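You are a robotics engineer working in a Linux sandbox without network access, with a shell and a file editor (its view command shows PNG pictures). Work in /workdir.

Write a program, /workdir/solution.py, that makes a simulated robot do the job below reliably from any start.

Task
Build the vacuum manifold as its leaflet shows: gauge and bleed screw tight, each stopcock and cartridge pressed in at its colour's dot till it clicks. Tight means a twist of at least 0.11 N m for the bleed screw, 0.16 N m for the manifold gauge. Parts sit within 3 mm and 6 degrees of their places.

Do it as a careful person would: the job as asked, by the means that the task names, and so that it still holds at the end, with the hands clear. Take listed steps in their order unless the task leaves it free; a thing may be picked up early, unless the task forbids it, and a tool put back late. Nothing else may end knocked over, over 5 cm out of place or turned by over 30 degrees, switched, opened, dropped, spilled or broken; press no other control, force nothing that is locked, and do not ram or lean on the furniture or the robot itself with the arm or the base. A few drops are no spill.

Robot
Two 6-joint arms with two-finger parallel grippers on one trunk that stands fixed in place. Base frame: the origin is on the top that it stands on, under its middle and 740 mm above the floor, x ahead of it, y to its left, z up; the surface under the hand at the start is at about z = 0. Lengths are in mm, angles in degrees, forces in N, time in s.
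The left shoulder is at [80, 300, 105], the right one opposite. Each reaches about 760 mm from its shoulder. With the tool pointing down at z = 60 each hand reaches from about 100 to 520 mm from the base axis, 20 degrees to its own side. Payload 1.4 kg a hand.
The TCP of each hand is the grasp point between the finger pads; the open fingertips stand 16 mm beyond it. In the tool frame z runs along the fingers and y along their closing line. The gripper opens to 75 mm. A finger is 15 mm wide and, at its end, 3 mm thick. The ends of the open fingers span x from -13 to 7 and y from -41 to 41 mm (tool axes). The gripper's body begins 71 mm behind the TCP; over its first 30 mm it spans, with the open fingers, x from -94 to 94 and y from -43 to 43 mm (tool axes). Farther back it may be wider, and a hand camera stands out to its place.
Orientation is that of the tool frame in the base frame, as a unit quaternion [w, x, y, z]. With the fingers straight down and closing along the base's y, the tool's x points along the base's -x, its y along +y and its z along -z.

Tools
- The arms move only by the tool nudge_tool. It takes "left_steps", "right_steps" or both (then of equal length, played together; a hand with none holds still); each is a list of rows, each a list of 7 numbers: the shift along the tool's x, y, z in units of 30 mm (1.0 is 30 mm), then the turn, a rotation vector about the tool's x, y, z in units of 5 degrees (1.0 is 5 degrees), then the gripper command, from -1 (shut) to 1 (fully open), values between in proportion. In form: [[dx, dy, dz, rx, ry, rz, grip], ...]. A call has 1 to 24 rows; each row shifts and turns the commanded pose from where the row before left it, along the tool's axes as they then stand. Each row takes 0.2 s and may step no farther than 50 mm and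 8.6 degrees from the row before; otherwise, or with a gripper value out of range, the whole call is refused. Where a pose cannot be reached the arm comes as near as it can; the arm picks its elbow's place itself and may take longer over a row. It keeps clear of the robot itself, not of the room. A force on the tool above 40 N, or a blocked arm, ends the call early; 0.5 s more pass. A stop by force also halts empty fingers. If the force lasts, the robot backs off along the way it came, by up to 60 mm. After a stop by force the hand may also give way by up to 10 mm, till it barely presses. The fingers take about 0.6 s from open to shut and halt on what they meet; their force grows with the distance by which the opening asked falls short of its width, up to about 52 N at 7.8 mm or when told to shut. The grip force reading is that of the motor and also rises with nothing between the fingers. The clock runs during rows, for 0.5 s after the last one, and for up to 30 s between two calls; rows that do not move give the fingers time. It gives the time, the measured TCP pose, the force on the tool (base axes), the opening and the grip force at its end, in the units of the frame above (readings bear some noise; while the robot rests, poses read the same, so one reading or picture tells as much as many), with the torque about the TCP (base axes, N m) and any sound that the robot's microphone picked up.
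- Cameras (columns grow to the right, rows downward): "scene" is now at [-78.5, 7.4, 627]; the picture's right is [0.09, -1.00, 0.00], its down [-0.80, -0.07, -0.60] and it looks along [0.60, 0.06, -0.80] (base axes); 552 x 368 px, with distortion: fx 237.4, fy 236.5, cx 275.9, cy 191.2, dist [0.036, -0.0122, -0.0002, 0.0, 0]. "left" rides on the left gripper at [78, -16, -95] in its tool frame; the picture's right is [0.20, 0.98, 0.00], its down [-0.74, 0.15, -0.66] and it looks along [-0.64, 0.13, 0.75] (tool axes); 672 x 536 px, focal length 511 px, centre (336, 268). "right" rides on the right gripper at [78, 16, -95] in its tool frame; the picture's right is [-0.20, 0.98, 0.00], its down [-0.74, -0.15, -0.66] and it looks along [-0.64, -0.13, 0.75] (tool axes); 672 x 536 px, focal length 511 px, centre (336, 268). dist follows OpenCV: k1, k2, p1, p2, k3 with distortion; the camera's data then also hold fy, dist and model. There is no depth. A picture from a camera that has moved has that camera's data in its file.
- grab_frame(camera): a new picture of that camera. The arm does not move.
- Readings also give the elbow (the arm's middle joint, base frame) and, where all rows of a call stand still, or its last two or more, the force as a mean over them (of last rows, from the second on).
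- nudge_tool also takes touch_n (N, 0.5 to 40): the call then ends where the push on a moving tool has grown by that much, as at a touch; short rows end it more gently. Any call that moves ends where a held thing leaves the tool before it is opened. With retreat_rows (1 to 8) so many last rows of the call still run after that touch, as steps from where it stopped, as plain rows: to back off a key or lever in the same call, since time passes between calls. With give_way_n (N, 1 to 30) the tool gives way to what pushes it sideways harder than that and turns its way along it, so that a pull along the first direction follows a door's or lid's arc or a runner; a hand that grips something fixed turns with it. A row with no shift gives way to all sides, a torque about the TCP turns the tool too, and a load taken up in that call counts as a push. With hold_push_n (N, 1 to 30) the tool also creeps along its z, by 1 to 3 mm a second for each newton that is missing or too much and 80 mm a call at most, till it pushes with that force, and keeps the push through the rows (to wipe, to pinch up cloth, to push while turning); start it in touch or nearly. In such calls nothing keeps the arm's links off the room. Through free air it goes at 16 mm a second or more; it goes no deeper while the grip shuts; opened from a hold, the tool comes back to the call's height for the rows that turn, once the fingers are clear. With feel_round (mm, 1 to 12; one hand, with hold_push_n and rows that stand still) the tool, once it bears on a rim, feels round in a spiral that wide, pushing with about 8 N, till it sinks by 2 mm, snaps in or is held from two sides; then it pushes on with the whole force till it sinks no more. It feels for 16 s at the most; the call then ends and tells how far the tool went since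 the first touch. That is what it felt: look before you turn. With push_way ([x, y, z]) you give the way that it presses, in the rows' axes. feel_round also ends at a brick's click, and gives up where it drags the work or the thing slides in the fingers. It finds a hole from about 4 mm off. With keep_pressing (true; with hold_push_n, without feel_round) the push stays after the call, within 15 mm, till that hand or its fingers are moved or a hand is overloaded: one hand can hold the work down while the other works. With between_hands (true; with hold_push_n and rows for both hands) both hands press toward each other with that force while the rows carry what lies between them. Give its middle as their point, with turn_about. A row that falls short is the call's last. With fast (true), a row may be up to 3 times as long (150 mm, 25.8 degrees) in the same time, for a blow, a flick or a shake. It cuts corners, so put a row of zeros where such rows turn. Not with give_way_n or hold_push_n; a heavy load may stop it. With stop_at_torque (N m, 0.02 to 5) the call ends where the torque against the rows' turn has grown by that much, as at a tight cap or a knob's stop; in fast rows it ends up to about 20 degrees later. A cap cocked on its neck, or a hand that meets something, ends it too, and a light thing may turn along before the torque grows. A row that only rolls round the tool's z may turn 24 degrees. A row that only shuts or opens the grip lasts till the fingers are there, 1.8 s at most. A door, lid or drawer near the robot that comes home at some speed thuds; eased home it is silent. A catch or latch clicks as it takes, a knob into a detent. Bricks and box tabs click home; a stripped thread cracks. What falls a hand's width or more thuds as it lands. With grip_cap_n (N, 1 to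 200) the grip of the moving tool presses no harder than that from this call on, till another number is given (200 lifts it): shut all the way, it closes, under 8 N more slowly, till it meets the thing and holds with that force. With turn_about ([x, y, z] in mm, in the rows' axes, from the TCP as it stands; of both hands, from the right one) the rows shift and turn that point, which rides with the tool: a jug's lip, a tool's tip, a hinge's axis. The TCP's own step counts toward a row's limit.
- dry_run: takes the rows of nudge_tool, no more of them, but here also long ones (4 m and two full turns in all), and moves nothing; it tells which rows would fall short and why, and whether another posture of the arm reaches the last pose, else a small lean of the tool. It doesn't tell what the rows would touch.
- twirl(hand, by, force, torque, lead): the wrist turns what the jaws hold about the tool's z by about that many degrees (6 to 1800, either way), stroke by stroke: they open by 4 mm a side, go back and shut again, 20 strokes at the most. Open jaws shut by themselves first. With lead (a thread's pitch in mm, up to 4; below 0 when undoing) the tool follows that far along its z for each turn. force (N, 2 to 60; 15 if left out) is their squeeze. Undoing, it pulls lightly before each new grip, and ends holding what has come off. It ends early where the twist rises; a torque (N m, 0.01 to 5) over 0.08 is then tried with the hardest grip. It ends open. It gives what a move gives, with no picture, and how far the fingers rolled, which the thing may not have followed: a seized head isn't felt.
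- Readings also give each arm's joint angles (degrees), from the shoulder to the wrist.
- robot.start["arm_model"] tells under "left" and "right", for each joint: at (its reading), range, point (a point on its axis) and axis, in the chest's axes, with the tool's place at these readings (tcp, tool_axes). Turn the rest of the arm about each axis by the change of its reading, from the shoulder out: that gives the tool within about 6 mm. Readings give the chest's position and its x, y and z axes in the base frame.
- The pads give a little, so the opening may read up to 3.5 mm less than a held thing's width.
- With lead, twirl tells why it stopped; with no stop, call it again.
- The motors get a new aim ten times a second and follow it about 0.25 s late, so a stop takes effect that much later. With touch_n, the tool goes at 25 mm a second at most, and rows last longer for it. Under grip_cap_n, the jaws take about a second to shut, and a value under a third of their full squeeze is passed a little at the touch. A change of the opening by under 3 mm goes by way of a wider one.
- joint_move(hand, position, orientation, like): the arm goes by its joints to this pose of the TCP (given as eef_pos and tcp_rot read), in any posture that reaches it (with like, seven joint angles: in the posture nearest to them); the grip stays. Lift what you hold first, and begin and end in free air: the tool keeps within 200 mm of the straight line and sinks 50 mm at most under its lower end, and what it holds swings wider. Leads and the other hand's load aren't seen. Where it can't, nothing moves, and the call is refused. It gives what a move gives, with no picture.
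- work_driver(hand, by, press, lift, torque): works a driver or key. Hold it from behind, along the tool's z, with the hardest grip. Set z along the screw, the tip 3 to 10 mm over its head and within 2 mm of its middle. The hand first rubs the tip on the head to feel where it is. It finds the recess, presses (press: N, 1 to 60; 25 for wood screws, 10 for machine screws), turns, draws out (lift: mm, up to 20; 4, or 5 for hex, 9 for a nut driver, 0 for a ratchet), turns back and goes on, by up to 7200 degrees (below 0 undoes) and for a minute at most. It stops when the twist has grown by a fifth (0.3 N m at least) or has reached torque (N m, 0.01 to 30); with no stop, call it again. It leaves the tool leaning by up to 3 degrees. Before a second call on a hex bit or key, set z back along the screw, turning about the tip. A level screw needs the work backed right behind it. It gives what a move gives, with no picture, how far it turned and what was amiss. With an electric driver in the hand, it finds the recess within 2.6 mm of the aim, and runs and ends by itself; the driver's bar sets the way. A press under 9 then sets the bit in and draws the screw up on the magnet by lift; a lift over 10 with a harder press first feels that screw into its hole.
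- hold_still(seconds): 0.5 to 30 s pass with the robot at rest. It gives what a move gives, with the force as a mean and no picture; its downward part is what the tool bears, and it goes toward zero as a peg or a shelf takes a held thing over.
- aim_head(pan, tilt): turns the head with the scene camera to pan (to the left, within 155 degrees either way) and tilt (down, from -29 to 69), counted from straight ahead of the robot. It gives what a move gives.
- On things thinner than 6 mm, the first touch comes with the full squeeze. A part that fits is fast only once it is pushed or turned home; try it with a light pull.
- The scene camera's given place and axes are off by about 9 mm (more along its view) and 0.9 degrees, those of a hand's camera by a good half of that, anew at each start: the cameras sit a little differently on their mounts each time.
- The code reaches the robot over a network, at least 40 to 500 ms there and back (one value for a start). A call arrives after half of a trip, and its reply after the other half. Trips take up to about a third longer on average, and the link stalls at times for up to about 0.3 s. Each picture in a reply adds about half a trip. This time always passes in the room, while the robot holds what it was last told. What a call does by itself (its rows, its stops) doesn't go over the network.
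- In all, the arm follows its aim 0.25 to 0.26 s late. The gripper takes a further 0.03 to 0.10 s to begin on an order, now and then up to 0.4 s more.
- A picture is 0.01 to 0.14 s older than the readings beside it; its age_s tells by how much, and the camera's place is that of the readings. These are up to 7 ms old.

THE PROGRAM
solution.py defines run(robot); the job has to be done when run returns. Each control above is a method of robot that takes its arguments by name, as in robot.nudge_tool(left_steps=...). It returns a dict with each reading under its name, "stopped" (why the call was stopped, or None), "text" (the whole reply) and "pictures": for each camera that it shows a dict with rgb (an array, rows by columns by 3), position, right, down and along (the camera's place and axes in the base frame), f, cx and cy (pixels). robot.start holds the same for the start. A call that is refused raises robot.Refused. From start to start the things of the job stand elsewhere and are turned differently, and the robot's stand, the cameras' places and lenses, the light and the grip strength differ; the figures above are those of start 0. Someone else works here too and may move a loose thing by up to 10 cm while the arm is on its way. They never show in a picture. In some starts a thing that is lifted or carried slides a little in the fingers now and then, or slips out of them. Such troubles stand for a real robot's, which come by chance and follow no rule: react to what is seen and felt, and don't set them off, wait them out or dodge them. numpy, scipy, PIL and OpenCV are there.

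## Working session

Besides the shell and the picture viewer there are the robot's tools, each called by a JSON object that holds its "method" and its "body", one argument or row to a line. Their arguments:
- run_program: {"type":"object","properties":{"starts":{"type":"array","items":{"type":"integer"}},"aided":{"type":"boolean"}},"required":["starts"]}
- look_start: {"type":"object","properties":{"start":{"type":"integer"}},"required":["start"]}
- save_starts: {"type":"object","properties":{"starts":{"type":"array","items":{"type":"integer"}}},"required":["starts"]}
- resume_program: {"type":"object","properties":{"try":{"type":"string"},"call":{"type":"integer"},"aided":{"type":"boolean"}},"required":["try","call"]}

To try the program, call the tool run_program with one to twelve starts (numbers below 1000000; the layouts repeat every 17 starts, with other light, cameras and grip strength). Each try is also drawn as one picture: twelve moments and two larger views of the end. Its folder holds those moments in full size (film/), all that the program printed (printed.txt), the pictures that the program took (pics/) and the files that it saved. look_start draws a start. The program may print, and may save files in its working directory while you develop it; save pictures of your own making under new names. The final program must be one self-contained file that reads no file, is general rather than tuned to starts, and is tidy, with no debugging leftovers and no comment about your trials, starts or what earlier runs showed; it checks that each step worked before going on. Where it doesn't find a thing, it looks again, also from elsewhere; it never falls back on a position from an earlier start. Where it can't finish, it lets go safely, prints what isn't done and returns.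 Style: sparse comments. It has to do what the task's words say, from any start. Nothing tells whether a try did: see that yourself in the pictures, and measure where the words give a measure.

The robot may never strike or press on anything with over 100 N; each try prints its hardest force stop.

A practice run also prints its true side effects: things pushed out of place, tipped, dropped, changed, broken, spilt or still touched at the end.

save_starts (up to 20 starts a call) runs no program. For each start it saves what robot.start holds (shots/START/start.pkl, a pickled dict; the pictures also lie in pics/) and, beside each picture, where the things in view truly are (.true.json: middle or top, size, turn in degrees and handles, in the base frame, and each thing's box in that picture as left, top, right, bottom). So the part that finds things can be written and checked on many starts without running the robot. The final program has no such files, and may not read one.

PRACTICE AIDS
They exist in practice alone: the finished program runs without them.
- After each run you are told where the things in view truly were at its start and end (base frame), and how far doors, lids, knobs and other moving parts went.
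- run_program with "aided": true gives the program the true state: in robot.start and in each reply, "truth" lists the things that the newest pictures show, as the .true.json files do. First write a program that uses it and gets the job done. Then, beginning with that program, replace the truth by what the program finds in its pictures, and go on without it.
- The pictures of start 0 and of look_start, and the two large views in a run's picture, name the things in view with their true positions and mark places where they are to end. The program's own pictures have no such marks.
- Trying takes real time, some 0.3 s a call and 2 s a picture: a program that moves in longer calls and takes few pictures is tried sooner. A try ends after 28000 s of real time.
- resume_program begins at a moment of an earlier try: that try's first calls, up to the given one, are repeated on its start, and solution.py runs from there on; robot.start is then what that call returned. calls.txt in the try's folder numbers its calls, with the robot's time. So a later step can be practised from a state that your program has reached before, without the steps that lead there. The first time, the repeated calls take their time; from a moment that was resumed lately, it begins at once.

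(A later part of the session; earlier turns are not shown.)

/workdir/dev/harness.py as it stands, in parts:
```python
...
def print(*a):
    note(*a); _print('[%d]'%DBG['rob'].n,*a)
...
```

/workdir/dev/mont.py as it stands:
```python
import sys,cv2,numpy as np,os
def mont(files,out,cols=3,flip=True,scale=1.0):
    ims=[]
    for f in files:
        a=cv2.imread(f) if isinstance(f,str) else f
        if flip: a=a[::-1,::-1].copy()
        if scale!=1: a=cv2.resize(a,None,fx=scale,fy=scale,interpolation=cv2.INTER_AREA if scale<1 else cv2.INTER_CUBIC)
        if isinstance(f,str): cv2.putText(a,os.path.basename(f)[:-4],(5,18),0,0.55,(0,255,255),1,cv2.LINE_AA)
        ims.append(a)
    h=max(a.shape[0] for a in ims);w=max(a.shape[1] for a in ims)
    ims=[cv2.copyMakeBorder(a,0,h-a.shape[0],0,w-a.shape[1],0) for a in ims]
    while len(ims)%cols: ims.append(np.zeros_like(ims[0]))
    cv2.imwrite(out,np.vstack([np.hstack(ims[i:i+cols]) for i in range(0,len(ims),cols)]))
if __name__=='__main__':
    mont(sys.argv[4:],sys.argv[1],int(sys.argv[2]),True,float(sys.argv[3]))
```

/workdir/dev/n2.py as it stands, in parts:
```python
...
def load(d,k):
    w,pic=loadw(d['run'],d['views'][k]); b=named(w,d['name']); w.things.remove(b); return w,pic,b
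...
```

```bash
cd /workdir; cat src/g_hand.py; cat src/d_parts.py
```

```text
# ---------------------------------------------------------------- an arm

LAG = np.array([.25, .65, .52, .42, .38, .32])
STIFFNESS = np.array([80., 80, 80, 10, 10, 10]) * DEG
OPEN = 75.


class Arm:
    """Moves one arm and tells where its tool truly is.

    The errors are, six each: joint offsets, backlash, sag under weight, the stand, the tool, and a
    rest that fades as the arm moves.
    """
    REST = np.array([.45, .45, .45, .1, .1, .1])
    parent = None

    def __init__(self, robot, world, side):
        self.robot, self.world, self.side = robot, world, side
        self.sign = s = 1 if side == 'left' else -1
        self.chain = Chain(robot.start, side)
        self.errors = np.array([[0, .35, .1, 0, 0, 0], [-.165, -.05, -.01, -.04, -.08, -.05], [0, .04, .03, .45, .55, 0],
                                [2, 0, -3, -.1, -1.05, 0], [.7, .43 * s - .12, -.9, -.16 * s, 0, 0], [0] * 6])
        root = np.diag(np.r_[.5, .5, .5, 2.8, 1.6, 2, [.05] * 6, .01, .02, .02, .15, .15, .05,
                             2, 2, 2, .2, .35, .01, .6, .6, .6, .3, .3, .3, self.REST])
        root[18, 3] = 4.1 * root[3, 3]
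        world.join(self, root @ root.T)
        world.arms.append(self)
        self.camera = Body(world, 'camera', self, MOUNTS[side], [4.5, 4, 5, .5, .5, .5])
        self.q = np.array(robot.start[side + '_joint angles'])[JOINTS]
        self.sense = np.zeros(6)
        self.note(robot.start)
        self.aim, self.way = self.q.copy(), np.zeros(6)
        self.opening, self.held, self.weight, self.latest = OPEN, None, 0., None
        self.clicked = self.steep = False

    @property
    def shape(self):
        return gripper_shape(self.side, round(self.width))

    @property
    def pose(self):
        return self.model(self.q)

    def limbs(self):
        joints, _, tool = self.chain.skeleton(self.q + self.errors[0])
        for a, b in ((joints[1], joints[2]), (joints[2], joints[3]), (joints[3], tool @ (-170 * Z))):
            across = unit(np.cross(b - a, [.01, 1, .01]))
            yield limb_shape(round(norm(b - a), -1)), Pose(a, np.array([across, np.cross(unit(b - a), across), unit(b - a)]).T)

    def stand(self):
        hub = Pose(self.chain.points[0])
        return hub.moved(self.errors[3]) @ hub.inv()

    def offset(self, q):
        return self.errors[0] + self.errors[1] * self.sense + self.errors[2] * self.chain.weight_torques(q)

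    def model(self, q):
        return (self.stand() @ self.chain.forward(q + self.offset(q)) @ Pose().moved(self.errors[4])).moved(self.errors[5])

    def sensitivity(self):
        pose, J = self.chain.jacobian(self.q + self.errors[0])
        H = np.zeros((6, len(self.world.cov)))
        H[:, self.slot] = np.hstack([J, J * self.sense, J * self.chain.weight_torques(self.q),
                                     shift_twist(pose.p - self.chain.points[0]), turn_twist(pose.R), np.eye(6)])
        return H

    def correct(self, d):
        self.errors = self.errors + d.reshape(6, 6)

    def loosen(self, size):
        rest = slice(self.slot.stop - 6, self.slot.stop)
        self.world.cov[rest, rest] += np.diag((.8 * size * self.REST) ** 2)

    def note(self, reply):
        w, *xyz = reply[self.side + '_tcp_rot']
        read = Pose(reply[self.side + '_eef_pos'], Rotation.from_quat([*xyz, w]).as_matrix())
        q = np.array(reply[self.side + '_joint angles'])[JOINTS]
        pose, J = self.chain.jacobian(q)
        trust = np.array([.2, .2, .2, .1, .1, .1])
        self.moved_to(q + np.linalg.solve(np.eye(6) + J.T @ (trust[:, None] * J), J.T @ (trust * read.minus(pose))))
        self.width = reply[self.side + '_gripper_width']
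        self.reply = reply

    def moved_to(self, q):
        step = q - self.q
        self.sense = np.clip(self.sense + step / .3, -1, 1)
        self.q = q
        keep = np.exp(-norm(step) / 12)
        rest, cov = slice(self.slot.stop - 6, self.slot.stop), self.world.cov
        self.errors[5] *= keep
        cov[rest] *= keep
        cov[:, rest] *= keep
        cov[rest, rest] += np.diag((1 - keep * keep) * self.REST ** 2)

    def picture(self):
        data = self.robot.grab_frame(camera=self.side)['pictures'][self.side]
        return Picture(data, self.camera)

    def bearing(self, point):
        way = point - self.chain.points[0]
        return np.arctan2(way[1], way[0]) / DEG

    def solve(self, goal, seed=None, margin=1.5):
        """Joint angles that bring the true tool to the goal, or None."""
        if seed is None:
            heading = self.bearing(goal @ (-200 * Z))
            wrist = Rotation.from_matrix(rot(-Z * heading) @ goal.R @ hand_axes(0)).as_euler('YXZ', degrees=True)
            seed = np.r_[heading, 0, 0, wrist] * self.chain.axes[range(6), [2, 1, 1, 1, 0, 2]].round() + [0, 25, 75, 80, 90, 0]
        q, left = self.chain.inverse(self.stand().inv() @ goal, seed, margin - 2, self.offset(seed))
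        if left < 15:
            q, left = self.chain.inverse(goal, np.clip(q, *self.chain.range.T), margin, self.offset(q), self.model)
        return q if left < .3 else None

    def slack(self, q):
        return np.abs(self.chain.range - q[:, None]).min()

    def reach(self, goal, seed):
        q = self.solve(goal, seed, 1.)
        if q is None:
            raise Trouble(f'the {self.side} arm cannot reach {goal.p.round()}')
        return q

    def strain(self, q, force, point=None):
        """How far the joints must be aimed beyond q to press with a force (N) at a point."""
        pose, J = self.chain.jacobian(q + self.errors[0])
        lever = np.zeros(3) if point is None else point - self.model(q).p
        return (J[:3].T @ force / DEG + J[3:].T @ np.cross(lever, force)) / 1000 / STIFFNESS

    def carrying(self, q):
        return self.strain(q, Z * self.weight) if self.weight else np.zeros(6)

    def send(self, rows, **options):
        """Plays rows of shift (mm), turn (degrees) and opening; false if a stop that was asked for ended them."""
        rows = [[float(v) for v in (*shift / 30, *turn / 5, 2 * opening / OPEN - 1)] for shift, turn, opening in rows]
        for i in range(0, len(rows), 24):
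            self.note(self.robot.nudge_tool(**{self.side + '_steps': rows[i:i + 24]}, **options))
            self.clicked |= any(line.startswith('heard') and 'snap' in line for line in self.reply['text'].splitlines())
            stopped, short = self.reply['stopped'], 'out of reach' in self.reply['text']
            if stopped or short:
                self.aim, self.way = self.q.copy(), np.zeros(6)
            if self.held and (self.width < self.opening + 1 or 'left the tool' in str(stopped)):
                part, self.held, self.weight = self.held, None, 0.
                part.lose()
                raise Trouble(f'the {part.name} slipped out of the {self.side} hand')
            if short:
                raise Blocked(f'the {self.side} arm fell short')
            if stopped and options:
                return False
            if stopped:
                raise Trouble(f'the {self.side} arm was stopped: {stopped}')
        return True

    def command(self, aims, **options):
        """Sends the motors through these joint aims."""
        rows, pose = [], self.chain.forward(self.aim)
        for q in np.clip(aims, *(self.chain.range + [.2, -.2]).T):
            step = pose.inv() @ self.chain.forward(q)
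            count = int(max(norm(step.p) / 45, norm(rotvec(step.R)) / 8.4)) + 1
            for part in [self.chain.forward(self.aim + (q - self.aim) * (i + 1) / count) for i in range(count)]:
                step, pose = pose.inv() @ part, part
                rows.append((step.p, rotvec(step.R), self.opening))
            self.aim = q
        return self.send(rows, **options)

    def follow(self, path, **options):
        """Goes through the joint angles of the path, aiming ahead by what friction and backlash hold back."""
        lag = self.way * np.clip(self.way * (self.aim - self.q - self.carrying(self.q)), .3 * LAG, 2.2 * LAG)
        aims, last = [], self.q
        for q in path:
            turned = (q - last) * self.way < -.08 + 9 * (self.way == 0)
            self.way = np.where(turned, np.sign(q - last), self.way)
            lag = np.where(turned, self.way * LAG, lag)
            last = np.where((q - last) * self.way > 0, q, last)
            aims.append(q + lag - self.errors[1] * (self.way - self.sense) + self.carrying(q))
        return self.command(aims + aims[-1:], **options)

    def press(self, goal, forces, point):
        """Presses with these forces, one after the other, while the tool stays at about the goal."""
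        q = self.reach(goal, self.q)
        self.command([q + self.carrying(q) + self.strain(q, np.array(force), point) for force in forces])
        self.way = np.zeros(6)

    def twist(self, torque):
        """Bears on what the fingers hold with this torque (N m) for a moment; gives the angle that it yielded."""
        was, strain = self.pose, self.chain.jacobian(self.q)[1][3:].T @ torque / STIFFNESS
        self.command([self.q + strain * share for share in (.4, .7, 1, 1)])
        self.way = np.zeros(6)
        return self.pose.minus(was)[3:] @ unit(torque)

    def paced(self, corners, speed):
        """Joint angles for each row along the corners, eased at both ends; speed is in mm a row."""
        corners = np.array(corners)
        poses = [self.chain.forward(q) for q in corners]
        legs = [max(norm(a.minus(b) * [1, 1, 1, 0, 0, 0]), 4.5 * norm(a.minus(b)[3:]), 5 * np.abs(qa - qb).max(), 1e-6)
                for a, b, qa, qb in zip(poses, poses[1:], corners, corners[1:])]
        count = int(sum(legs) / speed) + (3 if sum(legs) > speed else 1)
        weights = np.minimum(np.minimum(np.arange(count) + 1, count - np.arange(count)), 3)
        along = np.cumsum(weights) / weights.sum() * sum(legs)
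        return list(np.array([np.interp(along, np.r_[0, np.cumsum(legs)], column) for column in corners.T]).T)

    def angles(self, poses):
        return list(itertools.accumulate(poses, lambda q, pose: self.reach(pose, q), initial=self.q))[1:]

    def trace(self, poses, speed):
        self.follow(self.paced([self.q] + self.angles(poses), speed))

    def line(self, goal, speed=12.):
        start = self.pose
        way = goal.minus(start)
        count = int(max(norm(way[:3]) / 15, norm(way[3:]) / 5)) + 1
        self.trace([start.moved(way * (i + 1) / count) for i in range(count)], speed)

    def settle(self, goal, within, tries=3):
        """Works the pads to their place against the friction."""
        for _ in range(tries):
            if norm((goal @ PAD - self.pose @ PAD) * [1, 1, .7]) > within:
                self.trace([goal], 2)

    def grip(self, opening):
        self.opening = float(np.clip(opening, 0, OPEN))
        self.command([self.aim] * 3)

    def rise(self, height):
        """Goes straight up by this much, or as far as it can."""
        for goal in (raised(self.pose, height * share) for share in (1, .7, .4)):
            if self.solve(goal, self.q, 1.) is not None:
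                return self.line(goal, 10)

    def gaps(self, path, without=(), width=None):
        """Clearance of the hand and its load at each of these joint angles."""
        skin = gripper_shape(self.side, round(width or self.width)).skin
        load = self.held.family() if self.held else []
        if load:
            skin = np.vstack([skin, self.held.local @ self.held.shape.skin])
        path = np.array(path)
        gaps = self.world.clearance((self.model(path) @ skin).reshape(-1, 3), [self, *load, *without])
        return np.min([gaps.reshape(len(path), -1).min(1), self.own_gaps(path, skin), self.arm_gaps(path)], axis=0)

    def bulk(self, path):
        """Points along the arm and on the hand at each of these joint angles, and their radii."""
        joints, _, tool = self.chain.skeleton(path)
        ends = [joints[0] * [1, 1, 0], *joints[1:], tool @ (-120 * Z[None])]
        spine = np.stack([a + (b.reshape(-1, 3) - a) * share for a, b, count in zip(ends, ends[1:], (3, 6, 8, 3, 2, 2))
                          for share in (np.arange(count) + 1) / count], 1)
        hand = tool @ self.shape.skin[self.shape.skin[:, 2] < -60][::2]
        return np.concatenate([spine, hand], 1), np.repeat([35., 0], [spine.shape[1], hand.shape[1]])

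    def arm_gaps(self, path, q=None):
        """Clearance from the other arm as it stands or at the angles q, beyond what the robot keeps by itself."""
        other, = set(self.world.arms) - {self}
        (mine, a), (theirs, b) = self.bulk(path), other.bulk((other.q if q is None else q)[None])
        room = a[:, None] + b + 30 * (a[:, None] + b > 0)
        return (cdist(mine.reshape(-1, 3), theirs[0]).reshape(len(path), *room.shape) - room).min((1, 2))

    def own_gaps(self, path, skin):
        """Clearance of points of the tool from the arm's own foot and upper arm, and of the arm from the wall."""
        (foot, shoulder, elbow, *wrist), _, tool = self.chain.skeleton(np.array(path))
        gaps = [joint[:, 1] - 48 - self.world.wall for joint in (elbow, *wrist[:2])]
        for a, b in ((foot * [1, 1, 0], shoulder), (shoulder, elbow)):
            pts, way = tool @ skin[::2] - a[:, None], (b - a)[:, None]
            pts -= np.clip((pts * way).sum(2) / (way * way).sum(2), 0, 1)[..., None] * way
            gaps.append(np.sqrt((pts * pts).sum(2).min(1)) - 58)
        return np.min(gaps, axis=0)

    def route(self, goal, margin):
        """Corners of a clear way to the goal in joint space."""
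        ends = np.array([self.q, goal])
        end_gaps = np.minimum(self.gaps(ends), margin) - 2.5
        end_points = self.model(ends).p
        rng, limits = self.world.rng, (self.chain.range + [2, -2]).T
        lift = np.array([0, -.6, .5, .1, 0, 0])
        ways = [[]] + [[q + lift * a for q, a in zip(ends, pair)] for pair in itertools.product((0, 5, 10, 16, 24), repeat=2)]
        ways.sort(key=lambda way: sum(norm(v - q) for v, q in zip(way, ends)))
        for size in np.linspace(4, 22, 120):
            ways.append([q + lift * size * rng.uniform(0, 1.5) + rng.normal(size=6) * size * .4 for q in ends])
        best = -np.inf, None
        for i, way in enumerate(ways):
            corners = [self.q, *(np.clip(q, *limits) for q in way), goal]
            path = np.array(self.paced(corners, 14))
            away = np.linalg.norm(self.model(path).p[:, None] - end_points, axis=2)
            need = np.minimum((end_gaps + .2 * np.maximum(away - 15, 0)).min(1), margin)
            if (self.gaps(path[2::5]) - need[2::5]).min() > best[0] if len(path) > 5 else True:
                best = max(best, ((self.gaps(path) - need).min(), corners), key=lambda pair: pair[0])
            if best[0] >= -.03 * i:
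                break
        note('route', i, best[0]) if i > 26 else 0
        if best[0] < -.6 * margin:
            raise Blocked(f'no clear way for the {self.side} arm')
        return best[1]

    def travel(self, goal, margin=22., speed=30.):
        """Goes round everything to a pose or to joint angles."""
        q = self.reach(goal, None) if isinstance(goal, Pose) else goal
        self.follow(self.paced(self.route(q, margin), speed))
        self.restate()

    def restate(self):
        """Gives the motors their aim outright, so that the errors of relative rows do not add up."""
        pose = self.chain.forward(self.aim)
        x, y, z, w = Rotation.from_matrix(pose.R).as_quat().tolist()
        try:
            self.note(self.robot.joint_move(hand=self.side, position=pose.p.tolist(), orientation=[w, x, y, z],
                                            like=np.insert(self.aim, 2, 0).tolist()))
        except self.robot.Refused:
            pass


class Head:
    """The scene camera."""

    def __init__(self, robot, world):
        self.robot, self.mount = robot, Body(world, 'head')
        self.camera = Body(world, 'camera', self.mount, Pose(), [5, 5, 8, .6, .6, .6])

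    def picture(self):
        data = self.robot.grab_frame(camera='scene')['pictures']['scene']
        self.mount.local = stated_pose(data)
        return Picture(data, self.camera, 9.)


# ---------------------------------------------------------------- the parts (origins at the middle of the underside)

TABLE, WALL, WHITE, GREY, BLACK = (95, 120, 150), (195, 188, 176), (232, 230, 224), (75, 76, 78), (38, 38, 40)
ORANGE, BEIGE, AMBER, BRASS, STEEL = (240, 115, 30), (205, 188, 150), (135, 55, 30), (140, 95, 25), (125, 132, 142)
IVORY, DIAL, CORD, PANE = (215, 208, 200), (200, 195, 190), (72, 76, 78), (115, 135, 148)
SHINY = (AMBER, STEEL, IVORY, DIAL)
COLOURS = {'red': (200, 35, 30), 'yellow': (235, 180, 30), 'green': (35, 130, 50), 'blue': (30, 55, 175)}
TONES = {'vial': [AMBER], 'screw': [BLACK, BRASS], 'gauge': [DIAL, STEEL, BRASS]}
PORTS = {colour: 36. * i - 99 for i, colour in enumerate(COLOURS)}
SCREW_PORT, GAUGE_PORT, POCKET = 49., 98., -45.
WELLS = (-54., -18., 18., 54.)


def base_shape():
    s = Shape()
    s.slab(268, 88, 8, 0, 11, GREY, foot=.3, crease=.3)
    for colour, x in PORTS.items():
        s.disc(x, -36.5, 5.2, 11, COLOURS[colour], GREY)
    s.mark(78.1, -36.5, 80.4, 10, 0, 11, WHITE, GREY, step=4)
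    s.box(0, 0, 241, 49, 11, 17, GREY)
    s.mark(POCKET, 0, 137.7, 33.6, 0, 18, BLACK, GREY, .3, 6)
    return s


def insert_shape():
    s = Shape()
    s.slab(136, 32, 4, 0, 18, ORANGE, step=3)
    for x in WELLS:
        s.disc(x, 0, 9.45, 16.6, (120, 40, 15), ORANGE, .5, owner=0)
    return s


def chamber_shape():
    s = Shape(.52)
    for side in (1, -1):
        s.box(0, 27 * side, 250, 4, 0, 74, (120, 120, 120), pane=Y)
        s.box(123 * side, 0, 4, 58, 0, 74, (120, 120, 120), pane=X)
        pts, out = outline(0, 0, 244.8, 52.8, 0, 5)
        for z in (1.85, 71.8):
            s.add(s.LIMB, pts + Z * z, side * np.cross(Z, out), Z, CORD, PANE, radius=1.7, thick=3.4)
    return s


def lid_shape():
    s = Shape()
    s.slab(250, 58, 4, 7, 17, WHITE, foot=.3)
    s.box(0, 0, 241, 49, 0, 7, WHITE)
    for colour, x in PORTS.items():
        s.disc(x, -20.8, 5, 17, COLOURS[colour], WHITE)
    return s


def tray_shape(lx, ly, height):
    s = Shape()
    s.slab(lx, ly, 5, 0, height, BEIGE, foot=0)
    return s


def vial_shape():
    s = Shape(.72)
    s.drum(8.35, 0, 55, AMBER)
    return s


def screw_shape():
    s = Shape()
    s.drum(2.75, 1.2, 9, BRASS, top=0, foot=0, step=1)
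    s.drum(11, 13.7, 23.7, BLACK)
    return s


def gauge_shape():
    s = Shape()
    s.drum(4.75, 1.5, 9, BRASS, top=0, foot=0, step=1)
    s.drum(7.5, 9, 18, BRASS, top=0, foot=0, limb=0)
    s.drum(20.9, 19.5, 40.2, STEEL, top=0, foot=.4, limb=1)
    s.disc(0, 0, 19, 41.3, DIAL, STEEL, .6)
    return s


def stopcock_shape(colour):
    s = Shape(.58)
    s.drum(2.7, 1.5, 21, IVORY, top=0, foot=0, limb=.4)
    s.drum(6.5, 21, 46.6, np.multiply(colour, .8), step=1.5)
    s.disc(0, 0, 3.45, 45.6, np.multiply(colour, .3), colour, .3, owner=1)
    s.boss(3.95, -10.8, 29.6, 6.5, WHITE, np.multiply(colour, .8))
    s.boss(3.6, 7.8, 29.6, 6.5, WHITE, np.multiply(colour, .8))
    s.block(np.array([0, -13.5, 29.6]), (2.8, 5.6, 14), IVORY)
    return s


def cartridge_shape(colour):
    s = Shape(.5)
    s.drum(2.8, .5, 9, IVORY, top=0, foot=0, limb=.5, step=1.5)
    s.drum(7.6, 10.5, 31, IVORY, top=0, foot=.5, limb=.7)
    s.drum(7.6, 31, 68.9, colour, top=0, foot=0, step=3)
    s.band(7.6, 31, WHITE, colour)
    s.drum(10.35, 68.9, 71, colour, foot=0, limb=0)
    s.disc(0, 0, 6.6, 71, np.multiply(colour, .3), colour, .5)
    return s


def room_shapes(wall):
    """Where the hands have no business: the leaflet, the next workplace, the wall and the head's pole."""
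    shapes = [Shape() for _ in range(4)]
    shapes[0].box(790, 0, 400, 2000, 0, 400, None, 200)
    shapes[1].box(400, wall + 1035, 800, 400, 0, 70, None, 200)
    shapes[2].box(0, wall - 200, 2000, 400, 0, 900, None, 200)
    shapes[3].drum(45, 0, 600, BLACK)
    return shapes


SHAPES = {'base': base_shape(), 'insert': insert_shape(), 'chamber': chamber_shape(), 'lid': lid_shape(),
          'left tray': tray_shape(92, 152, 22), 'right tray': tray_shape(88, 172, 28),
          'vial': vial_shape(), 'screw': screw_shape(), 'gauge': gauge_shape()}
SHAPES.update({f'{name} stopcock': stopcock_shape(colour) for name, colour in COLOURS.items()})
SHAPES.update({f'{name} cartridge': cartridge_shape(colour) for name, colour in COLOURS.items()})

STOCK = {
    'left tray': [('vial', (x, y, 4)) for y in (8, 56) for x in (26, -26)]
    + [('screw', (-26, -56, 13)), ('gauge', (26, -56, 13))],
    'right tray': [(f'{c} stopcock', (-24, 44 * i - 66, 7)) for i, c in enumerate(('yellow', 'blue', 'red', 'green'))]
    + [(f'{c} cartridge', (24, 44 * i - 66, 4)) for i, c in enumerate(('green', 'red', 'blue', 'yellow'))]}

PAD = np.array([-3., 0, 8])
MOUNTS = {side: Pose([77.8, -15.9 * s, -95], Rotation.from_matrix(
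    np.array([[.2028 * s, .9792, 0], [-.7381, .1528 * s, -.6572], [-.6435, .1333 * s, .7537]]).T).as_matrix())
    for side, s in (('left', 1), ('right', -1))}


@lru_cache(None)
def gripper_shape(side, width):
    s = Shape()
    root, far, tip = (-61.9, 3.2, -45), (-9.35, -.07, 14.5), (2.97, .68, 17.63)
    back, kink, shoulder = (4.17, 3.18, 16.88), (4.48, 7.95, -10.95), (4.87, 20.63, -42)
    waist = [(4.5, 8, -11), (-31, 6, -11), (-31, 1, -11), (4.5, 0, -11)]
    for f in (1, -1):
        def at(p):
            return (np.array(p, float) + Y * width / 2) * [1, f, 1]
        for a, b, count, outward in ((far, root, 25, (-1, -f, 0)), (far, tip, 8, (0, -f, .3)), (tip, back, 3, Z),
                                     (back, kink, 14, f * Y), (kink, shoulder, 18, f * Y)):
            s.wire(at(a), at(b), np.array(outward, float), (45, 45, 47), (130, 140, 155), count)
        s.hull(at(waist + [(4, 0, 17), (-9.5, 0, 15), (4, 3, 17), (-9.5, 3, 15)]), BLACK)
        s.hull(at(waist + [(x, y, z) for x in (5, -64) for y in (3, 23) for z in (-47, -70)]), BLACK)
    s.box(-44, 0, 100, 130, -150, -66, BLACK, 25)
    s.box(78, MOUNTS[side].p[1], 30, 30, -112, -80, None, 25)
    s.box(45, 0, 70, 40, -135, -105, None, 25)
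    return s


@lru_cache(None)
def limb_shape(length):
    s = Shape()
    s.drum(34, -25, length + 25, (150, 150, 150))
    return s
```

```bash
cd /workdir; cat src/e_vision.py; cat dev/d.py; ls runs/023_start87 | grep -v '^d0\|^w0' | head -50
```

```text
# ---------------------------------------------------------------- pictures

def shade(rgb):
    return np.log(np.asarray(rgb, np.float32) + 14)


def contrast(d):
    """Shades with brightness counting less than hue."""
    return d - .55 * d.mean(-1, keepdims=True)


def lookup(image, uv):
    shape = uv.shape[:-1]
    uv = uv.reshape(shape[0], -1, 2).astype(np.float32)
    return cv2.remap(image, uv, None, cv2.INTER_LINEAR, borderMode=cv2.BORDER_REPLICATE).reshape(shape + (-1,))


def stated_pose(data):
    axes = np.array([data['right'], data['down'], data['along']]).T
    return Pose(data['position'], Rotation.from_matrix(axes).as_matrix())


class Picture:
    def __init__(self, data, camera, grain=1.):
        self.grain = grain
        self.rgb = np.ascontiguousarray(data['rgb']).astype(np.float32)
        self.camera, self.pose = camera, camera.pose
        self.f = np.array([data['f'], data.get('fy', data['f'])])
        self.c = np.array([data['cx'], data['cy']]) - .5
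        self.dist = np.array(data.get('dist', np.zeros(5)), float)
        self.size = np.array(self.rgb.shape[1::-1])
        self.blurs = {}

    def blurred(self, sigma):
        if sigma not in self.blurs:
            self.blurs[sigma] = contrast(shade(cv2.GaussianBlur(self.rgb, (0, 0), sigma)))
        return self.blurs[sigma]

    def thin_lines(self):
        """A copy that shows nothing but thin dark lines, painted as cords."""
        level = shade(cv2.GaussianBlur(self.rgb, (0, 0), .5)).mean(2)
        dark = np.tanh(cv2.morphologyEx(level, cv2.MORPH_BLACKHAT, np.ones((5, 5), np.uint8)) / .12)
        pic = copy.copy(self)
        pic.rgb, pic.blurs = (PANE + dark[..., None] * np.subtract(CORD, PANE)).astype(np.float32), {}
        return pic

    def project(self, pts):
        c = (np.asarray(pts, float) - self.pose.p) @ self.pose.R
        xy = c[..., :2] / np.maximum(c[..., 2:], 1.)
        r2 = np.minimum((xy ** 2).sum(-1, keepdims=True), 3.)
        return xy * (1 + self.dist[0] * r2 + self.dist[1] * r2 * r2) * self.f + self.c

    def rays(self, uv):
        xy = seen = (np.asarray(uv, float) - self.c) / self.f
        for _ in range(4):
            r2 = (xy ** 2).sum(-1, keepdims=True)
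            xy = seen / (1 + self.dist[0] * r2 + self.dist[1] * r2 * r2)
        return unit(np.concatenate([xy, np.ones_like(xy[..., :1])], -1) @ self.pose.R.T)

    def inside(self, uv, margin=3):
        return ((uv > margin) & (uv < self.size - 1 - margin)).all(-1)

    def flow(self, pts, centre):
        """Pixel motion of the points for a small motion about the centre: n by 2 by 6."""
        uv = self.project(pts)
        shift = np.stack([self.project(pts + .01 * e) - uv for e in np.eye(3)], -1) / .01
        turn = np.stack([np.cross(e, pts - centre) for e in np.eye(3)], -1) * DEG
        return np.concatenate([shift, shift @ turn], -1)


def wall_in(pic):
    """The y at which the blue of the table ends on the right."""
    xs, ys = np.meshgrid(np.arange(0, 500, 8.), np.arange(-370, -560, -2.))
    level = lookup(pic.blurred(.6), pic.project(np.stack([xs, ys, 0 * xs], -1)))
    blue = level[..., 2] - level[..., 0]
    return ys[3 + np.clip(blue[:-6] - blue[6:], 0, .3).mean(1).argmax(), 0]


def render(scene, eye, rays):
    """The distance and the colour of what each ray should meet."""
    reach = eye[2] / np.maximum(-rays[:, 2], .05)
    colours = np.tile(np.array(TABLE, float), (len(rays), 1))
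    for shape, pose in scene:
        for solid in shape.solids:
            if solid.colour is not None:
                t = solid.hit(pose.inv() @ eye, rays @ pose.R)
                colours[t < reach], reach = solid.colour, np.minimum(t, reach)
    return reach, colours


def relief(scene):
    """A function that gives the height of the scene over points of the table."""
    steps, eye = np.arange(-600, 601, 3.), Z * 1e6
    rays = unit(np.stack(np.meshgrid(steps, steps, -eye[2], indexing='ij'), -1).reshape(-1, 3))
    heights = (eye[2] + rays[:, 2] * render(scene, eye, rays)[0]).reshape(len(steps), -1)
    return lambda pts: heights[tuple(np.clip(np.moveaxis(pts, -1, 0)[:2] / 3 + 200.5, 0, 400).astype(int))]


def facing_edges(shape, pose, eye):
    """The edge points of one shape that show from the eye if nothing hides them, in the outer frame."""
    e = shape.edges
    eye = pose.inv() @ eye
    p, a, b, kind = e['p'].copy(), e['a'], e['b'].copy(), e['kind']
    limb, rim = kind == Shape.LIMB, kind == Shape.RIM
    tangent = unit(np.cross(a, b))
    to_eye = eye - p[limb]
    to_eye -= a[limb] * (to_eye * a[limb]).sum(1, keepdims=True)
    c = np.minimum(e['radius'][limb] / np.linalg.norm(to_eye, axis=1), .99)[:, None]
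    b[limb] = unit(to_eye) * c + np.cross(a[limb], unit(to_eye)) * np.sqrt(1 - c * c)
    p[limb] += b[limb] * e['radius'][limb, None]
    tangent[limb] = a[limb]
    view = unit(eye - p)
    front_a, front_b = (a * view).sum(1), (b * view).sum(1)
    crease = rim & (front_a > 0) & (front_b > 0)
    weight = e['weight'] * np.where(crease, e['crease'] * (np.minimum(front_a, front_b) > .15), 1)
    keep = np.where(rim, np.maximum(front_a, front_b) > 0, (kind != Shape.MARK) | (front_a > .15)) & (weight > 0)
    inner, outer = e['inner'].copy(), e['outer'].copy()
    inner[(rim & (front_a < .05) | limb) & (outer[:, 0] < 0)] *= .8
    outer[crease] = inner[crease] * .7
    outward = np.where((rim & ~crease)[:, None], a + b, b)
    found = dict(pts=pose @ p, tangent=tangent @ pose.R.T, outward=outward @ pose.R.T, inner=inner, outer=outer,
                 weight=weight, owner=e['owner'], thick=e['thick'], shiny=(e['inner'][:, None] == SHINY).all(2).any(1))
    return {k: v[keep] for k, v in found.items()}


class Edges:
    """The edge points that a picture should show of some (shape, pose) pairs among the others."""

    def __init__(self, pic, members, others, limit=None):
        eye = pic.pose.p
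        parts = [facing_edges(shape, pose, eye) for shape, pose in members]
        self.member = np.concatenate([np.full(len(part['pts']), i) for i, part in enumerate(parts)])
        for key in parts[0]:
            setattr(self, key, np.concatenate([part[key] for part in parts]))
        self.uv = pic.project(self.pts)
        normal = unit(pic.project(self.pts + .1 * self.tangent) - self.uv)[:, ::-1] * [1, -1]
        self.normal = normal * np.sign(((pic.project(self.pts + .1 * self.outward) - self.uv) * normal).sum(1))[:, None]
        self.reach = np.linalg.norm(self.pts - eye, axis=1)
        self.keep(pic.inside(self.uv, 5) & ((self.pts - eye) @ pic.pose.R[:, 2] > 30))
        rays = pic.rays(np.vstack([self.uv + s * self.normal for s in (0, 3, -3)]))
        hidden, nearest = np.zeros(self.n, bool), np.full(self.n, np.inf)
        ground = eye - rays[self.n:2 * self.n] * eye[2] / np.minimum(rays[self.n:2 * self.n, 2:], -1e-3)
        behind = np.where((ground[:, :1] < 620) & (ground[:, 1:2] > -500), TABLE, WALL).astype(float)
        for m, (shape, pose) in enumerate(members + others):
            origin, local = pose.inv() @ eye, rays @ pose.R
            own = self.member == m
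            for i, solid in enumerate(shape.solids):
                if solid.colour is not None:
                    t = np.where(own & (self.owner == i), np.inf, solid.hit(origin, local).reshape(3, -1))
                    hidden |= np.where(own, t[0] < self.reach - 1.5, (t[0] < self.reach - 2) | (t.min(0) < self.reach - 6))
                    behind[t[1] < nearest] = solid.colour
                    nearest = np.minimum(nearest, t[1])
        step = contrast(shade(self.inner) - shade(np.where(self.outer[:, :1] < 0, behind, self.outer)))
        self.hue_only = np.clip(2.5 * np.linalg.norm(step - step.mean(1, keepdims=True), axis=1) - 1, 0, .8)
        self.step = step - self.hue_only[:, None] * step.mean(1, keepdims=True)
        self.half = self.thick / 2 * pic.f[0] / self.reach
        shadowed = (behind == BLACK).all(1) & (nearest < self.reach + 20) & (self.outer[:, 0] < 0)
        self.keep(~hidden & ~shadowed & (self.shiny | (np.linalg.norm(step, axis=1) > .13)))
        if limit and self.n > limit:
            self.keep(np.linspace(0, self.n - 1, limit).astype(int))

    def keep(self, which):
        for key, value in list(vars(self).items()):
            if isinstance(value, np.ndarray):
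                setattr(self, key, value[which])
        self.n = len(self.pts)

    def match(self, inside, outside):
        """How well the shades across each edge agree with what is expected there, from 0 to 1."""
        size = np.linalg.norm(self.step, axis=1)[:, None].astype(np.float32) + 1e-6
        seen = inside - outside
        square, total = np.einsum('ngk,ngk->ng', seen, seen), seen[..., 0] + seen[..., 1] + seen[..., 2]
        keep = 1 - self.hue_only[:, None].astype(np.float32)
        step = (self.step - self.hue_only[:, None] * self.step.mean(1, keepdims=True)).astype(np.float32)
        along = np.maximum(np.einsum('ngk,nk->ng', seen, step) / size, 0)
        cos = along / (np.sqrt(np.maximum(square - (1 - keep * keep) * total * total / 3, 0)) + .02)
        quality = cos * cos * cos * np.tanh(along / (.3 * size + .03))
        quality[self.shiny] = .6 * np.tanh(square[self.shiny] / .1 ** 2) + .3 * quality[self.shiny]
        return quality

    def score(self, pic, shifts, scale):
        """Mean agreement for each of many guesses; shifts is points by guesses by 2."""
        image = pic.blurred(scale * .6)
        uv = self.uv[:, None] + shifts
        inward = (self.normal * np.minimum(scale, self.half)[:, None])[:, None]
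        score = self.match(lookup(image, uv - inward), lookup(image, uv + self.normal[:, None] * scale))
        return self.weight @ np.where(pic.inside(uv), score, .15) / self.weight.sum()

    def profiles(self, pic, span):
        """Offset along its normal and quality of each candidate edge near each point."""
        s = np.arange(-2 * span - 4, 2 * span + 5) / 2
        uv = self.uv[:, None] + s[None, :, None] * self.normal[:, None]
        side = self.normal[:, None, ::-1] * [1, -1]
        rgb = sum(lookup(pic.rgb, uv + k * side) for k in (-1, 0, 1)) / 3
        level = contrast(shade(rgb))
        quality = self.match(level[:, 1:-7], level[:, 7:-1])
        strength = np.linalg.norm(rgb[:, 1:-5] - rgb[:, 5:-1], axis=-1)
        left, mid, right = strength[:, :-2], strength[:, 1:-1], strength[:, 2:]
        peak = (mid >= left) & (mid > right)
        offset = s[4:-4] + .25 * (left - right) / np.where(peak, left - 2 * mid + right, -1)
        return np.where(peak, offset, 0), np.where(peak, quality, 0)


def search(pic, edges, centre, cov, rng):
    """The small motion that brings the edges onto the picture, sought over the whole spread cov."""
    root = np.linalg.cholesky(cov)
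    basis = pic.flow(edges.pts, centre) @ root
    _, sizes, axes = np.linalg.svd(basis.reshape(-1, 6) / np.sqrt(edges.n), full_matrices=False)
    basis = (basis @ axes.T).astype(np.float32)
    guesses, spread = np.zeros((1, 6)), np.full(6, 1.3)
    for i, scale in enumerate([s for s in (8, 4.5, 2.5) if sizes[0] > .8 * s] + [1.5]):
        for count in (3000, 700) if i == 0 and scale > 4 else (500, 300):
            tries = guesses[rng.integers(len(guesses), size=count)] + rng.normal(size=(count, 6)) * spread
            tries[:len(guesses)] = guesses
            shifts = (basis @ tries.T.astype(np.float32)).transpose(0, 2, 1)
            guesses = tries[np.argsort(.002 * (tries ** 2).sum(1) - edges.score(pic, shifts, scale))[:12]]
            spread = np.minimum(.6 * scale / np.maximum(sizes, 1e-6), .6)
    return root @ axes.T @ guesses[0]


def hunt(pic, members, others, heights, middle, half, yaws, step):
    """Likely places on the bare table, best first, for (shape, pose) pairs; each yaw stands for 30 degrees."""
    size = max(np.linalg.norm((pose @ shape.skin)[:, :2], axis=1).max() for shape, pose in members)
    cells = np.ceil(np.divide(half, 70)).astype(int)
    spans = [(np.arange(n) - (n - 1) / 2) * 2 * h / n for h, n in zip(half, cells)]
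    extent = [*np.divide(half, cells), 15.]
    counts = [int(2 * extent[0] / step) + 1, int(2 * extent[1] / step) + 1, int(30 * DEG * size / step / 1.3) + 1]
    grid = np.array(list(itertools.product(*((np.arange(n) - (n - 1) / 2) * 2 * e / n for e, n in zip(extent, counts)))))
    turn, shift = np.exp(1j * DEG * grid[:, 2]), grid[:, 0] + 1j * grid[:, 1]
    found = []
    for dx, dy, yaw in itertools.product(*spans, yaws):
        x, y = middle[0] + dx, middle[1] + dy
        edges = Edges(pic, [(shape, flat(x, y, 0, yaw) @ pose) for shape, pose in members], others, 64)
        if edges.n < 20:
            continue
        plan = np.outer(edges.pts[:, 0] - x + 1j * (edges.pts[:, 1] - y), turn) + shift
        pts = np.stack([plan.real + x, plan.imag + y, np.broadcast_to(edges.pts[:, 2:], plan.shape)], -1)
        scale = min((1.5, 2.5, 4.5, 8), key=lambda s: abs(s - .8 * step * pic.f[0] / edges.reach.mean()))
        scores = edges.score(pic, pic.project(pts) - edges.uv[:, None], scale) * ((heights(pts) > 3).mean(0) < .12)
        gx, gy, gyaw = grid[scores.argmax()]
        found.append((scores.max(), flat(x + gx, y + gy, 0, yaw + gyaw)))
    return [pose for _, pose in sorted(found, key=lambda pair: -pair[0])]


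def best_fit(pic, members, others, cov, rng):
    """Fits (shape, pose) pairs as one rigid thing to a picture, near where they are expected."""
    cov = cov + 1e-6 * np.eye(6)
    origin, edges = members[0][1], Edges(pic, members, others, 160)
    starts = [np.zeros(6)]
    if edges.n >= 12:
        starts.append(search(pic, edges, origin.p, cov, rng))
        if np.abs(pic.flow(edges.pts, origin.p) @ starts[1]).max() < 1.5:
            del starts[0]
    return max((Fit(pic, members, others, cov, start) for start in starts), key=lambda fit: fit.share - .004 * fit.surprise)


class Fit:
    """Draws the edges of the members onto those in the picture, beginning with a given motion."""

    def __init__(self, pic, members, others, cov, motion):
        self.origin, self.motion = members[0][1], motion
        self.share, self.count, self.surprise = 0., 0, 0.
        prior = np.linalg.inv(cov)
        for span, sigmas in ((7, (2.5, 2, 1.5, 1.2)), (4, (1.5, 1.1, .8, .7, .7))):
            change = self.pose @ self.origin.inv()
            self.edges = Edges(pic, [(shape, change @ pose) for shape, pose in members], others)
            if self.edges.n < 12:
                self.share = 0.
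                return
            self.refine(pic, prior, span, sigmas)
        self.surprise = float(self.motion @ prior @ self.motion)

    @property
    def pose(self):
        return self.origin.moved(self.motion)

    def refine(self, pic, prior, span, sigmas):
        edges = self.edges
        offset, quality = edges.profiles(pic, span)
        J = np.einsum('nk,nkj->nj', edges.normal, pic.flow(edges.pts, self.pose.p))
        step, rows = np.zeros(6), np.arange(edges.n)
        for sigma in sigmas:
            chance = quality * np.exp(-((offset - (J @ step)[:, None]) / sigma) ** 2 / 3)
            best = chance.argmax(1)
            self.offsets, sure = offset[rows, best], chance[rows, best]
            w = edges.weight * sure / (sure + .08)
            self.weights = w = w / np.sqrt(1 + w.sum() / 40) / .6 ** 2
            self.info, pull = J.T @ (w[:, None] * J), J.T @ (w * self.offsets)
            step = np.linalg.solve(self.info + prior, pull - prior @ self.motion)
        self.pull = pull + self.info @ self.motion
        self.motion = self.pose.moved(step).minus(self.origin)
        self.seen = sure > .2
        self.share, self.count = float(edges.weight @ self.seen / edges.weight.sum()), int(self.seen.sum())
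        ways = unit(J[:, :2]) * np.sqrt(edges.weight)[:, None]
        found, due = (v.T @ v + 1.5 * np.eye(2) for v in (ways[self.seen], ways))
        self.share = min(self.share, 1.4 * np.linalg.eigvals(np.linalg.solve(due, found)).real.min())
import sys,glob; sys.path.insert(0,'/workdir/dev')
from mont import *
ims=[]; r=None
for a in sys.argv[1:]:
    if '_' in a: r=glob.glob(f'/workdir/runs/{a}')[0]; continue
    fs=sorted(glob.glob(r+'/d*.jpg')); ims.append(cv2.imread(min(fs,key=lambda f:abs(int(f[-8:-4])-int(a)))))
n=len(ims)
mont(ims,'/workdir/v/a.png',min(n,3) if n!=4 else 2,False,{1:.9,2:.65,4:.6}.get(n,.42))
calls.txt
ck_chamber.pkl
ck_gauge.pkl
ck_insert.pkl
ck_lid.pkl
ck_screw.pkl
ck_vial_1.pkl
ck_yellow_cartridge.pkl
ck_yellow_stopcock.pkl
film
film.png
log.pkl
notes.txt
pics
printed.txt
solution.py
```

```bash
cd /workdir; cat > dev/tr.py <<'E'
import sys,pickle,glob
import numpy as np
r=glob.glob('/workdir/runs/'+sys.argv[1])[0]
log=pickle.load(open(r+'/log.pkl','rb'))[0]
names=sys.argv[2].split(',')
a,b=int(sys.argv[3]),int(sys.argv[4])
print(type(log[0]), (log[5].keys() if isinstance(log[5],dict) else [type(x) for x in log[5]]))
E
python dev/tr.py 023_start87 lid 100 150; sed -n 1,200p dev/harness.py 2>/dev/null | head -150; ls dev
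```

```text
<class 'tuple'> [<class 'int'>, <class 'str'>, <class 'dict'>, <class 'dict'>]
import pickle, time, sys, io, traceback, re
np.set_printoptions(precision=1,suppress=True,linewidth=200)
NOTES=open('notes.txt','w')
_print=print
def note(*a):
    _print('  [%d]'%DBG['rob'].n,*['%.1f'%v if isinstance(v,float) else v for v in a],file=NOTES,flush=True)
def print(*a):
    note(*a); _print('[%d]'%DBG['rob'].n,*a)
class Rob:
    def __init__(s,robot): s.r=robot; s.start=robot.start; s.Refused=robot.Refused; s.n=0; s.log=[]; s.truth={}
    def __getattr__(s,name):
        def call(**k):
            try: r=getattr(s.r,name)(**k)
            except s.Refused as e:
                note('REFUSED',name,str(e)[:200]); raise
            s.n+=1
            for t in r.get('truth') or []: s.truth[t['name']]=t
            s.log.append((s.n,name,k,{a:b for a,b in r.items() if a not in('pictures',)}))
            for l in r['text'].split('\n'):
                if name!='grab_frame' and not re.match(r'(t:|left_|right_|chest|head pan|truth|(left|right) joints allow)',l): note('<%s> %s'%(name,l[:260]))
            return r
        return call
class Pk(pickle.Pickler):
    def persistent_id(s,o): return 'robot' if isinstance(o,Rob) else None
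def unpickle(f,rob):
    class U(pickle.Unpickler):
        def persistent_load(s,i): return rob
        def find_class(s,m,n): return globals()[n] if n in globals() and not m.startswith(('numpy','builtins')) else super().find_class(m,n)
    return U(f).load()
def dump(o,f):
    import types
    m=sys.modules.setdefault(Job.__module__,types.ModuleType(Job.__module__))
    for k,v in list(globals().items()):
        if isinstance(v,type): setattr(m,k,v)
    Pk(f).dump(o)
DBG=dict(pic=None,fits=[],n=0,rob=None)
def flush():
    pic=DBG['pic']
    if pic is None: return
    k=2; a=cv2.resize(pic.rgb.astype(np.uint8)[:,:,::-1],None,fx=k,fy=k,interpolation=cv2.INTER_CUBIC)
    txt=[]
    for g,f in DBG['fits']:
        e=f.edges; ok=getattr(f,'seen',None)
        if ok is None or len(ok)!=e.n: ok=np.zeros(e.n,bool)
        for uv,o in zip(e.uv,ok): cv2.circle(a,tuple(((uv+.5)*k*4-2).astype(int)),6 if pic.grain==1 else 3,((0,255,0) if getattr(f,'good',1) else (255,255,0)) if o else (0,0,255),-1,cv2.LINE_AA,2)
        txt.append('%s %.2f n%d s%.0f%s'%(g,f.share,f.count,f.surprise,'' if getattr(f,'good',1) else ' BAD'))
        FITLOG.append((DBG['n'],pic.grain,g,f.share,f.count,e.n,f.surprise,getattr(f,'good',None)))
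    if pic.rgb.shape[1]>600: a=a[::-1,::-1].copy()
    for i,t in enumerate(['call %d'%DBG['n']]+txt): cv2.putText(a,t,(8,30+30*i),0,.9,(0,255,255),2,cv2.LINE_AA)
    cv2.imwrite('d%04d.jpg'%DBG['n'],a,[1,70])
    bad=[t for t in txt if 'BAD' in t]
    if bad: note('pic',DBG['n'],'; '.join(bad))
    DBG['pic']=None
_fit=World.fit
def fit_(s,pic,group,*a,**k):
    if DBG['pic'] is None or DBG['n']!=DBG['rob'].n:
        flush(); DBG.update(pic=pic,fits=[],n=DBG['rob'].n)
        if SAVE:
            with open('w%04d.pkl'%DBG['n'],'wb') as f: dump((s,{**vars(pic),'rgb':cv2.imencode('.jpg',pic.rgb.astype(np.uint8),[1,97,cv2.IMWRITE_JPEG_SAMPLING_FACTOR,cv2.IMWRITE_JPEG_SAMPLING_FACTOR_444])[1],'blurs':{}}),f)
    f=_fit(s,pic,group,*a,**k); DBG['fits'].append((getattr(group[0],'name','fingers'),f)); return f
World.fit=fit_
_glance=Job.glance
def glance_(s,*a,**k):
    r=_glance(s,*a,**k); flush(); return r
Job.glance=glance_
_note=Arm.note
def note_(s,reply):
    _note(s,reply)
    if hasattr(s,'aim'): AIMS.append((DBG['rob'].n,s.side,s.aim.copy(),s.q.copy(),np.r_[reply[s.side+'_ft_force'],reply[s.side+'_wrist_torque']],s.held and s.held.name,s.pose.p,s.pose.R,s.held and s.held.pose.p,s.held and s.held.pose.R))
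Arm.note=note_; AIMS=[]; FITLOG=[]
def checkpoint(job,name):
    with open('ck_%s.pkl'%name.replace(' ','_'),'wb') as f: dump((job,name,DBG['rob'].n),f)
    _print('==',name,'call',DBG['rob'].n,'%.0fs'%(time.time()-T0),'cpu %.0f'%time.process_time(),file=NOTES,flush=True)
T0=time.time()
def run(robot):
    rob=DBG['rob']=Rob(robot); skip=None; job=None
    try:
        if RESUME:
            job,skip,rob.n=unpickle(open(RESUME,'rb'),rob); skip=FROM or skip
        else:
            job=Job(rob); job.survey()
        for step in LEAFLET:
            if skip and step.part!=skip: continue
            skip=None
            checkpoint(job,step.part)
            if step.part==UNTIL: break
            job.do(step)
        else:
            for arm in job.world.arms: job.park(arm)
            print('all done')
    except Exception as e:
        note(traceback.format_exc()[-900:]); print('ENDED',repr(e))
        if job:
            for side in('scene','left','right'): rob.grab_frame(camera=side)
            checkpoint(job,'end')
    flush(); pickle.dump((rob.log,AIMS,FITLOG),open('log.pkl','wb'))
G.json
an1.py
ba.py
base0.py
build.py
cams.pkl
cmp.py
d.py
data.py
dry.py
dry2.py
e1.py
e2.py
e3.py
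e4.py
e5.py
e6.py
e7.py
e8.py
e9.py
ed.py
f1.py
g1.py
gshapes.py
harness.py
kin0.py
l1.py
l2.py
l3.py
l4.py
l5.py
l6.py
l7.py
l8.py
l9.py
lib.py
m1.py
m2.py
m3.py
m4.py
m5.py
mont.py
mounts.pkl
n1.py
n2.py
n3.py
n4.py
n5.py
n6.py
n7.py
n8.py
p1.py
p2.py
p3.py
p4.py
s1.py
s10.py
s2.py
s3.py
s4.py
s5.py
s6.py
s7.py
s8.py
s9.py
sh.py
show4.py
smoke.py
t1.py
t2.py
t3.py
t4.py
t5.py
t6.py
t7.py
t8.py
tr.py
u1.py
u2.py
u3.py
u4.py
u5.py
u6.py
u7.py
u8.py
u9.py
w1.py
w2.py
x0.py
x1.py
x2.py
xa.py
xb.py
xd.py
xe.py
z.py
```

```bash
cd /workdir; python dev/d.py 023_start87 137 140 142 143 150 155
```

```text
(no output)
```

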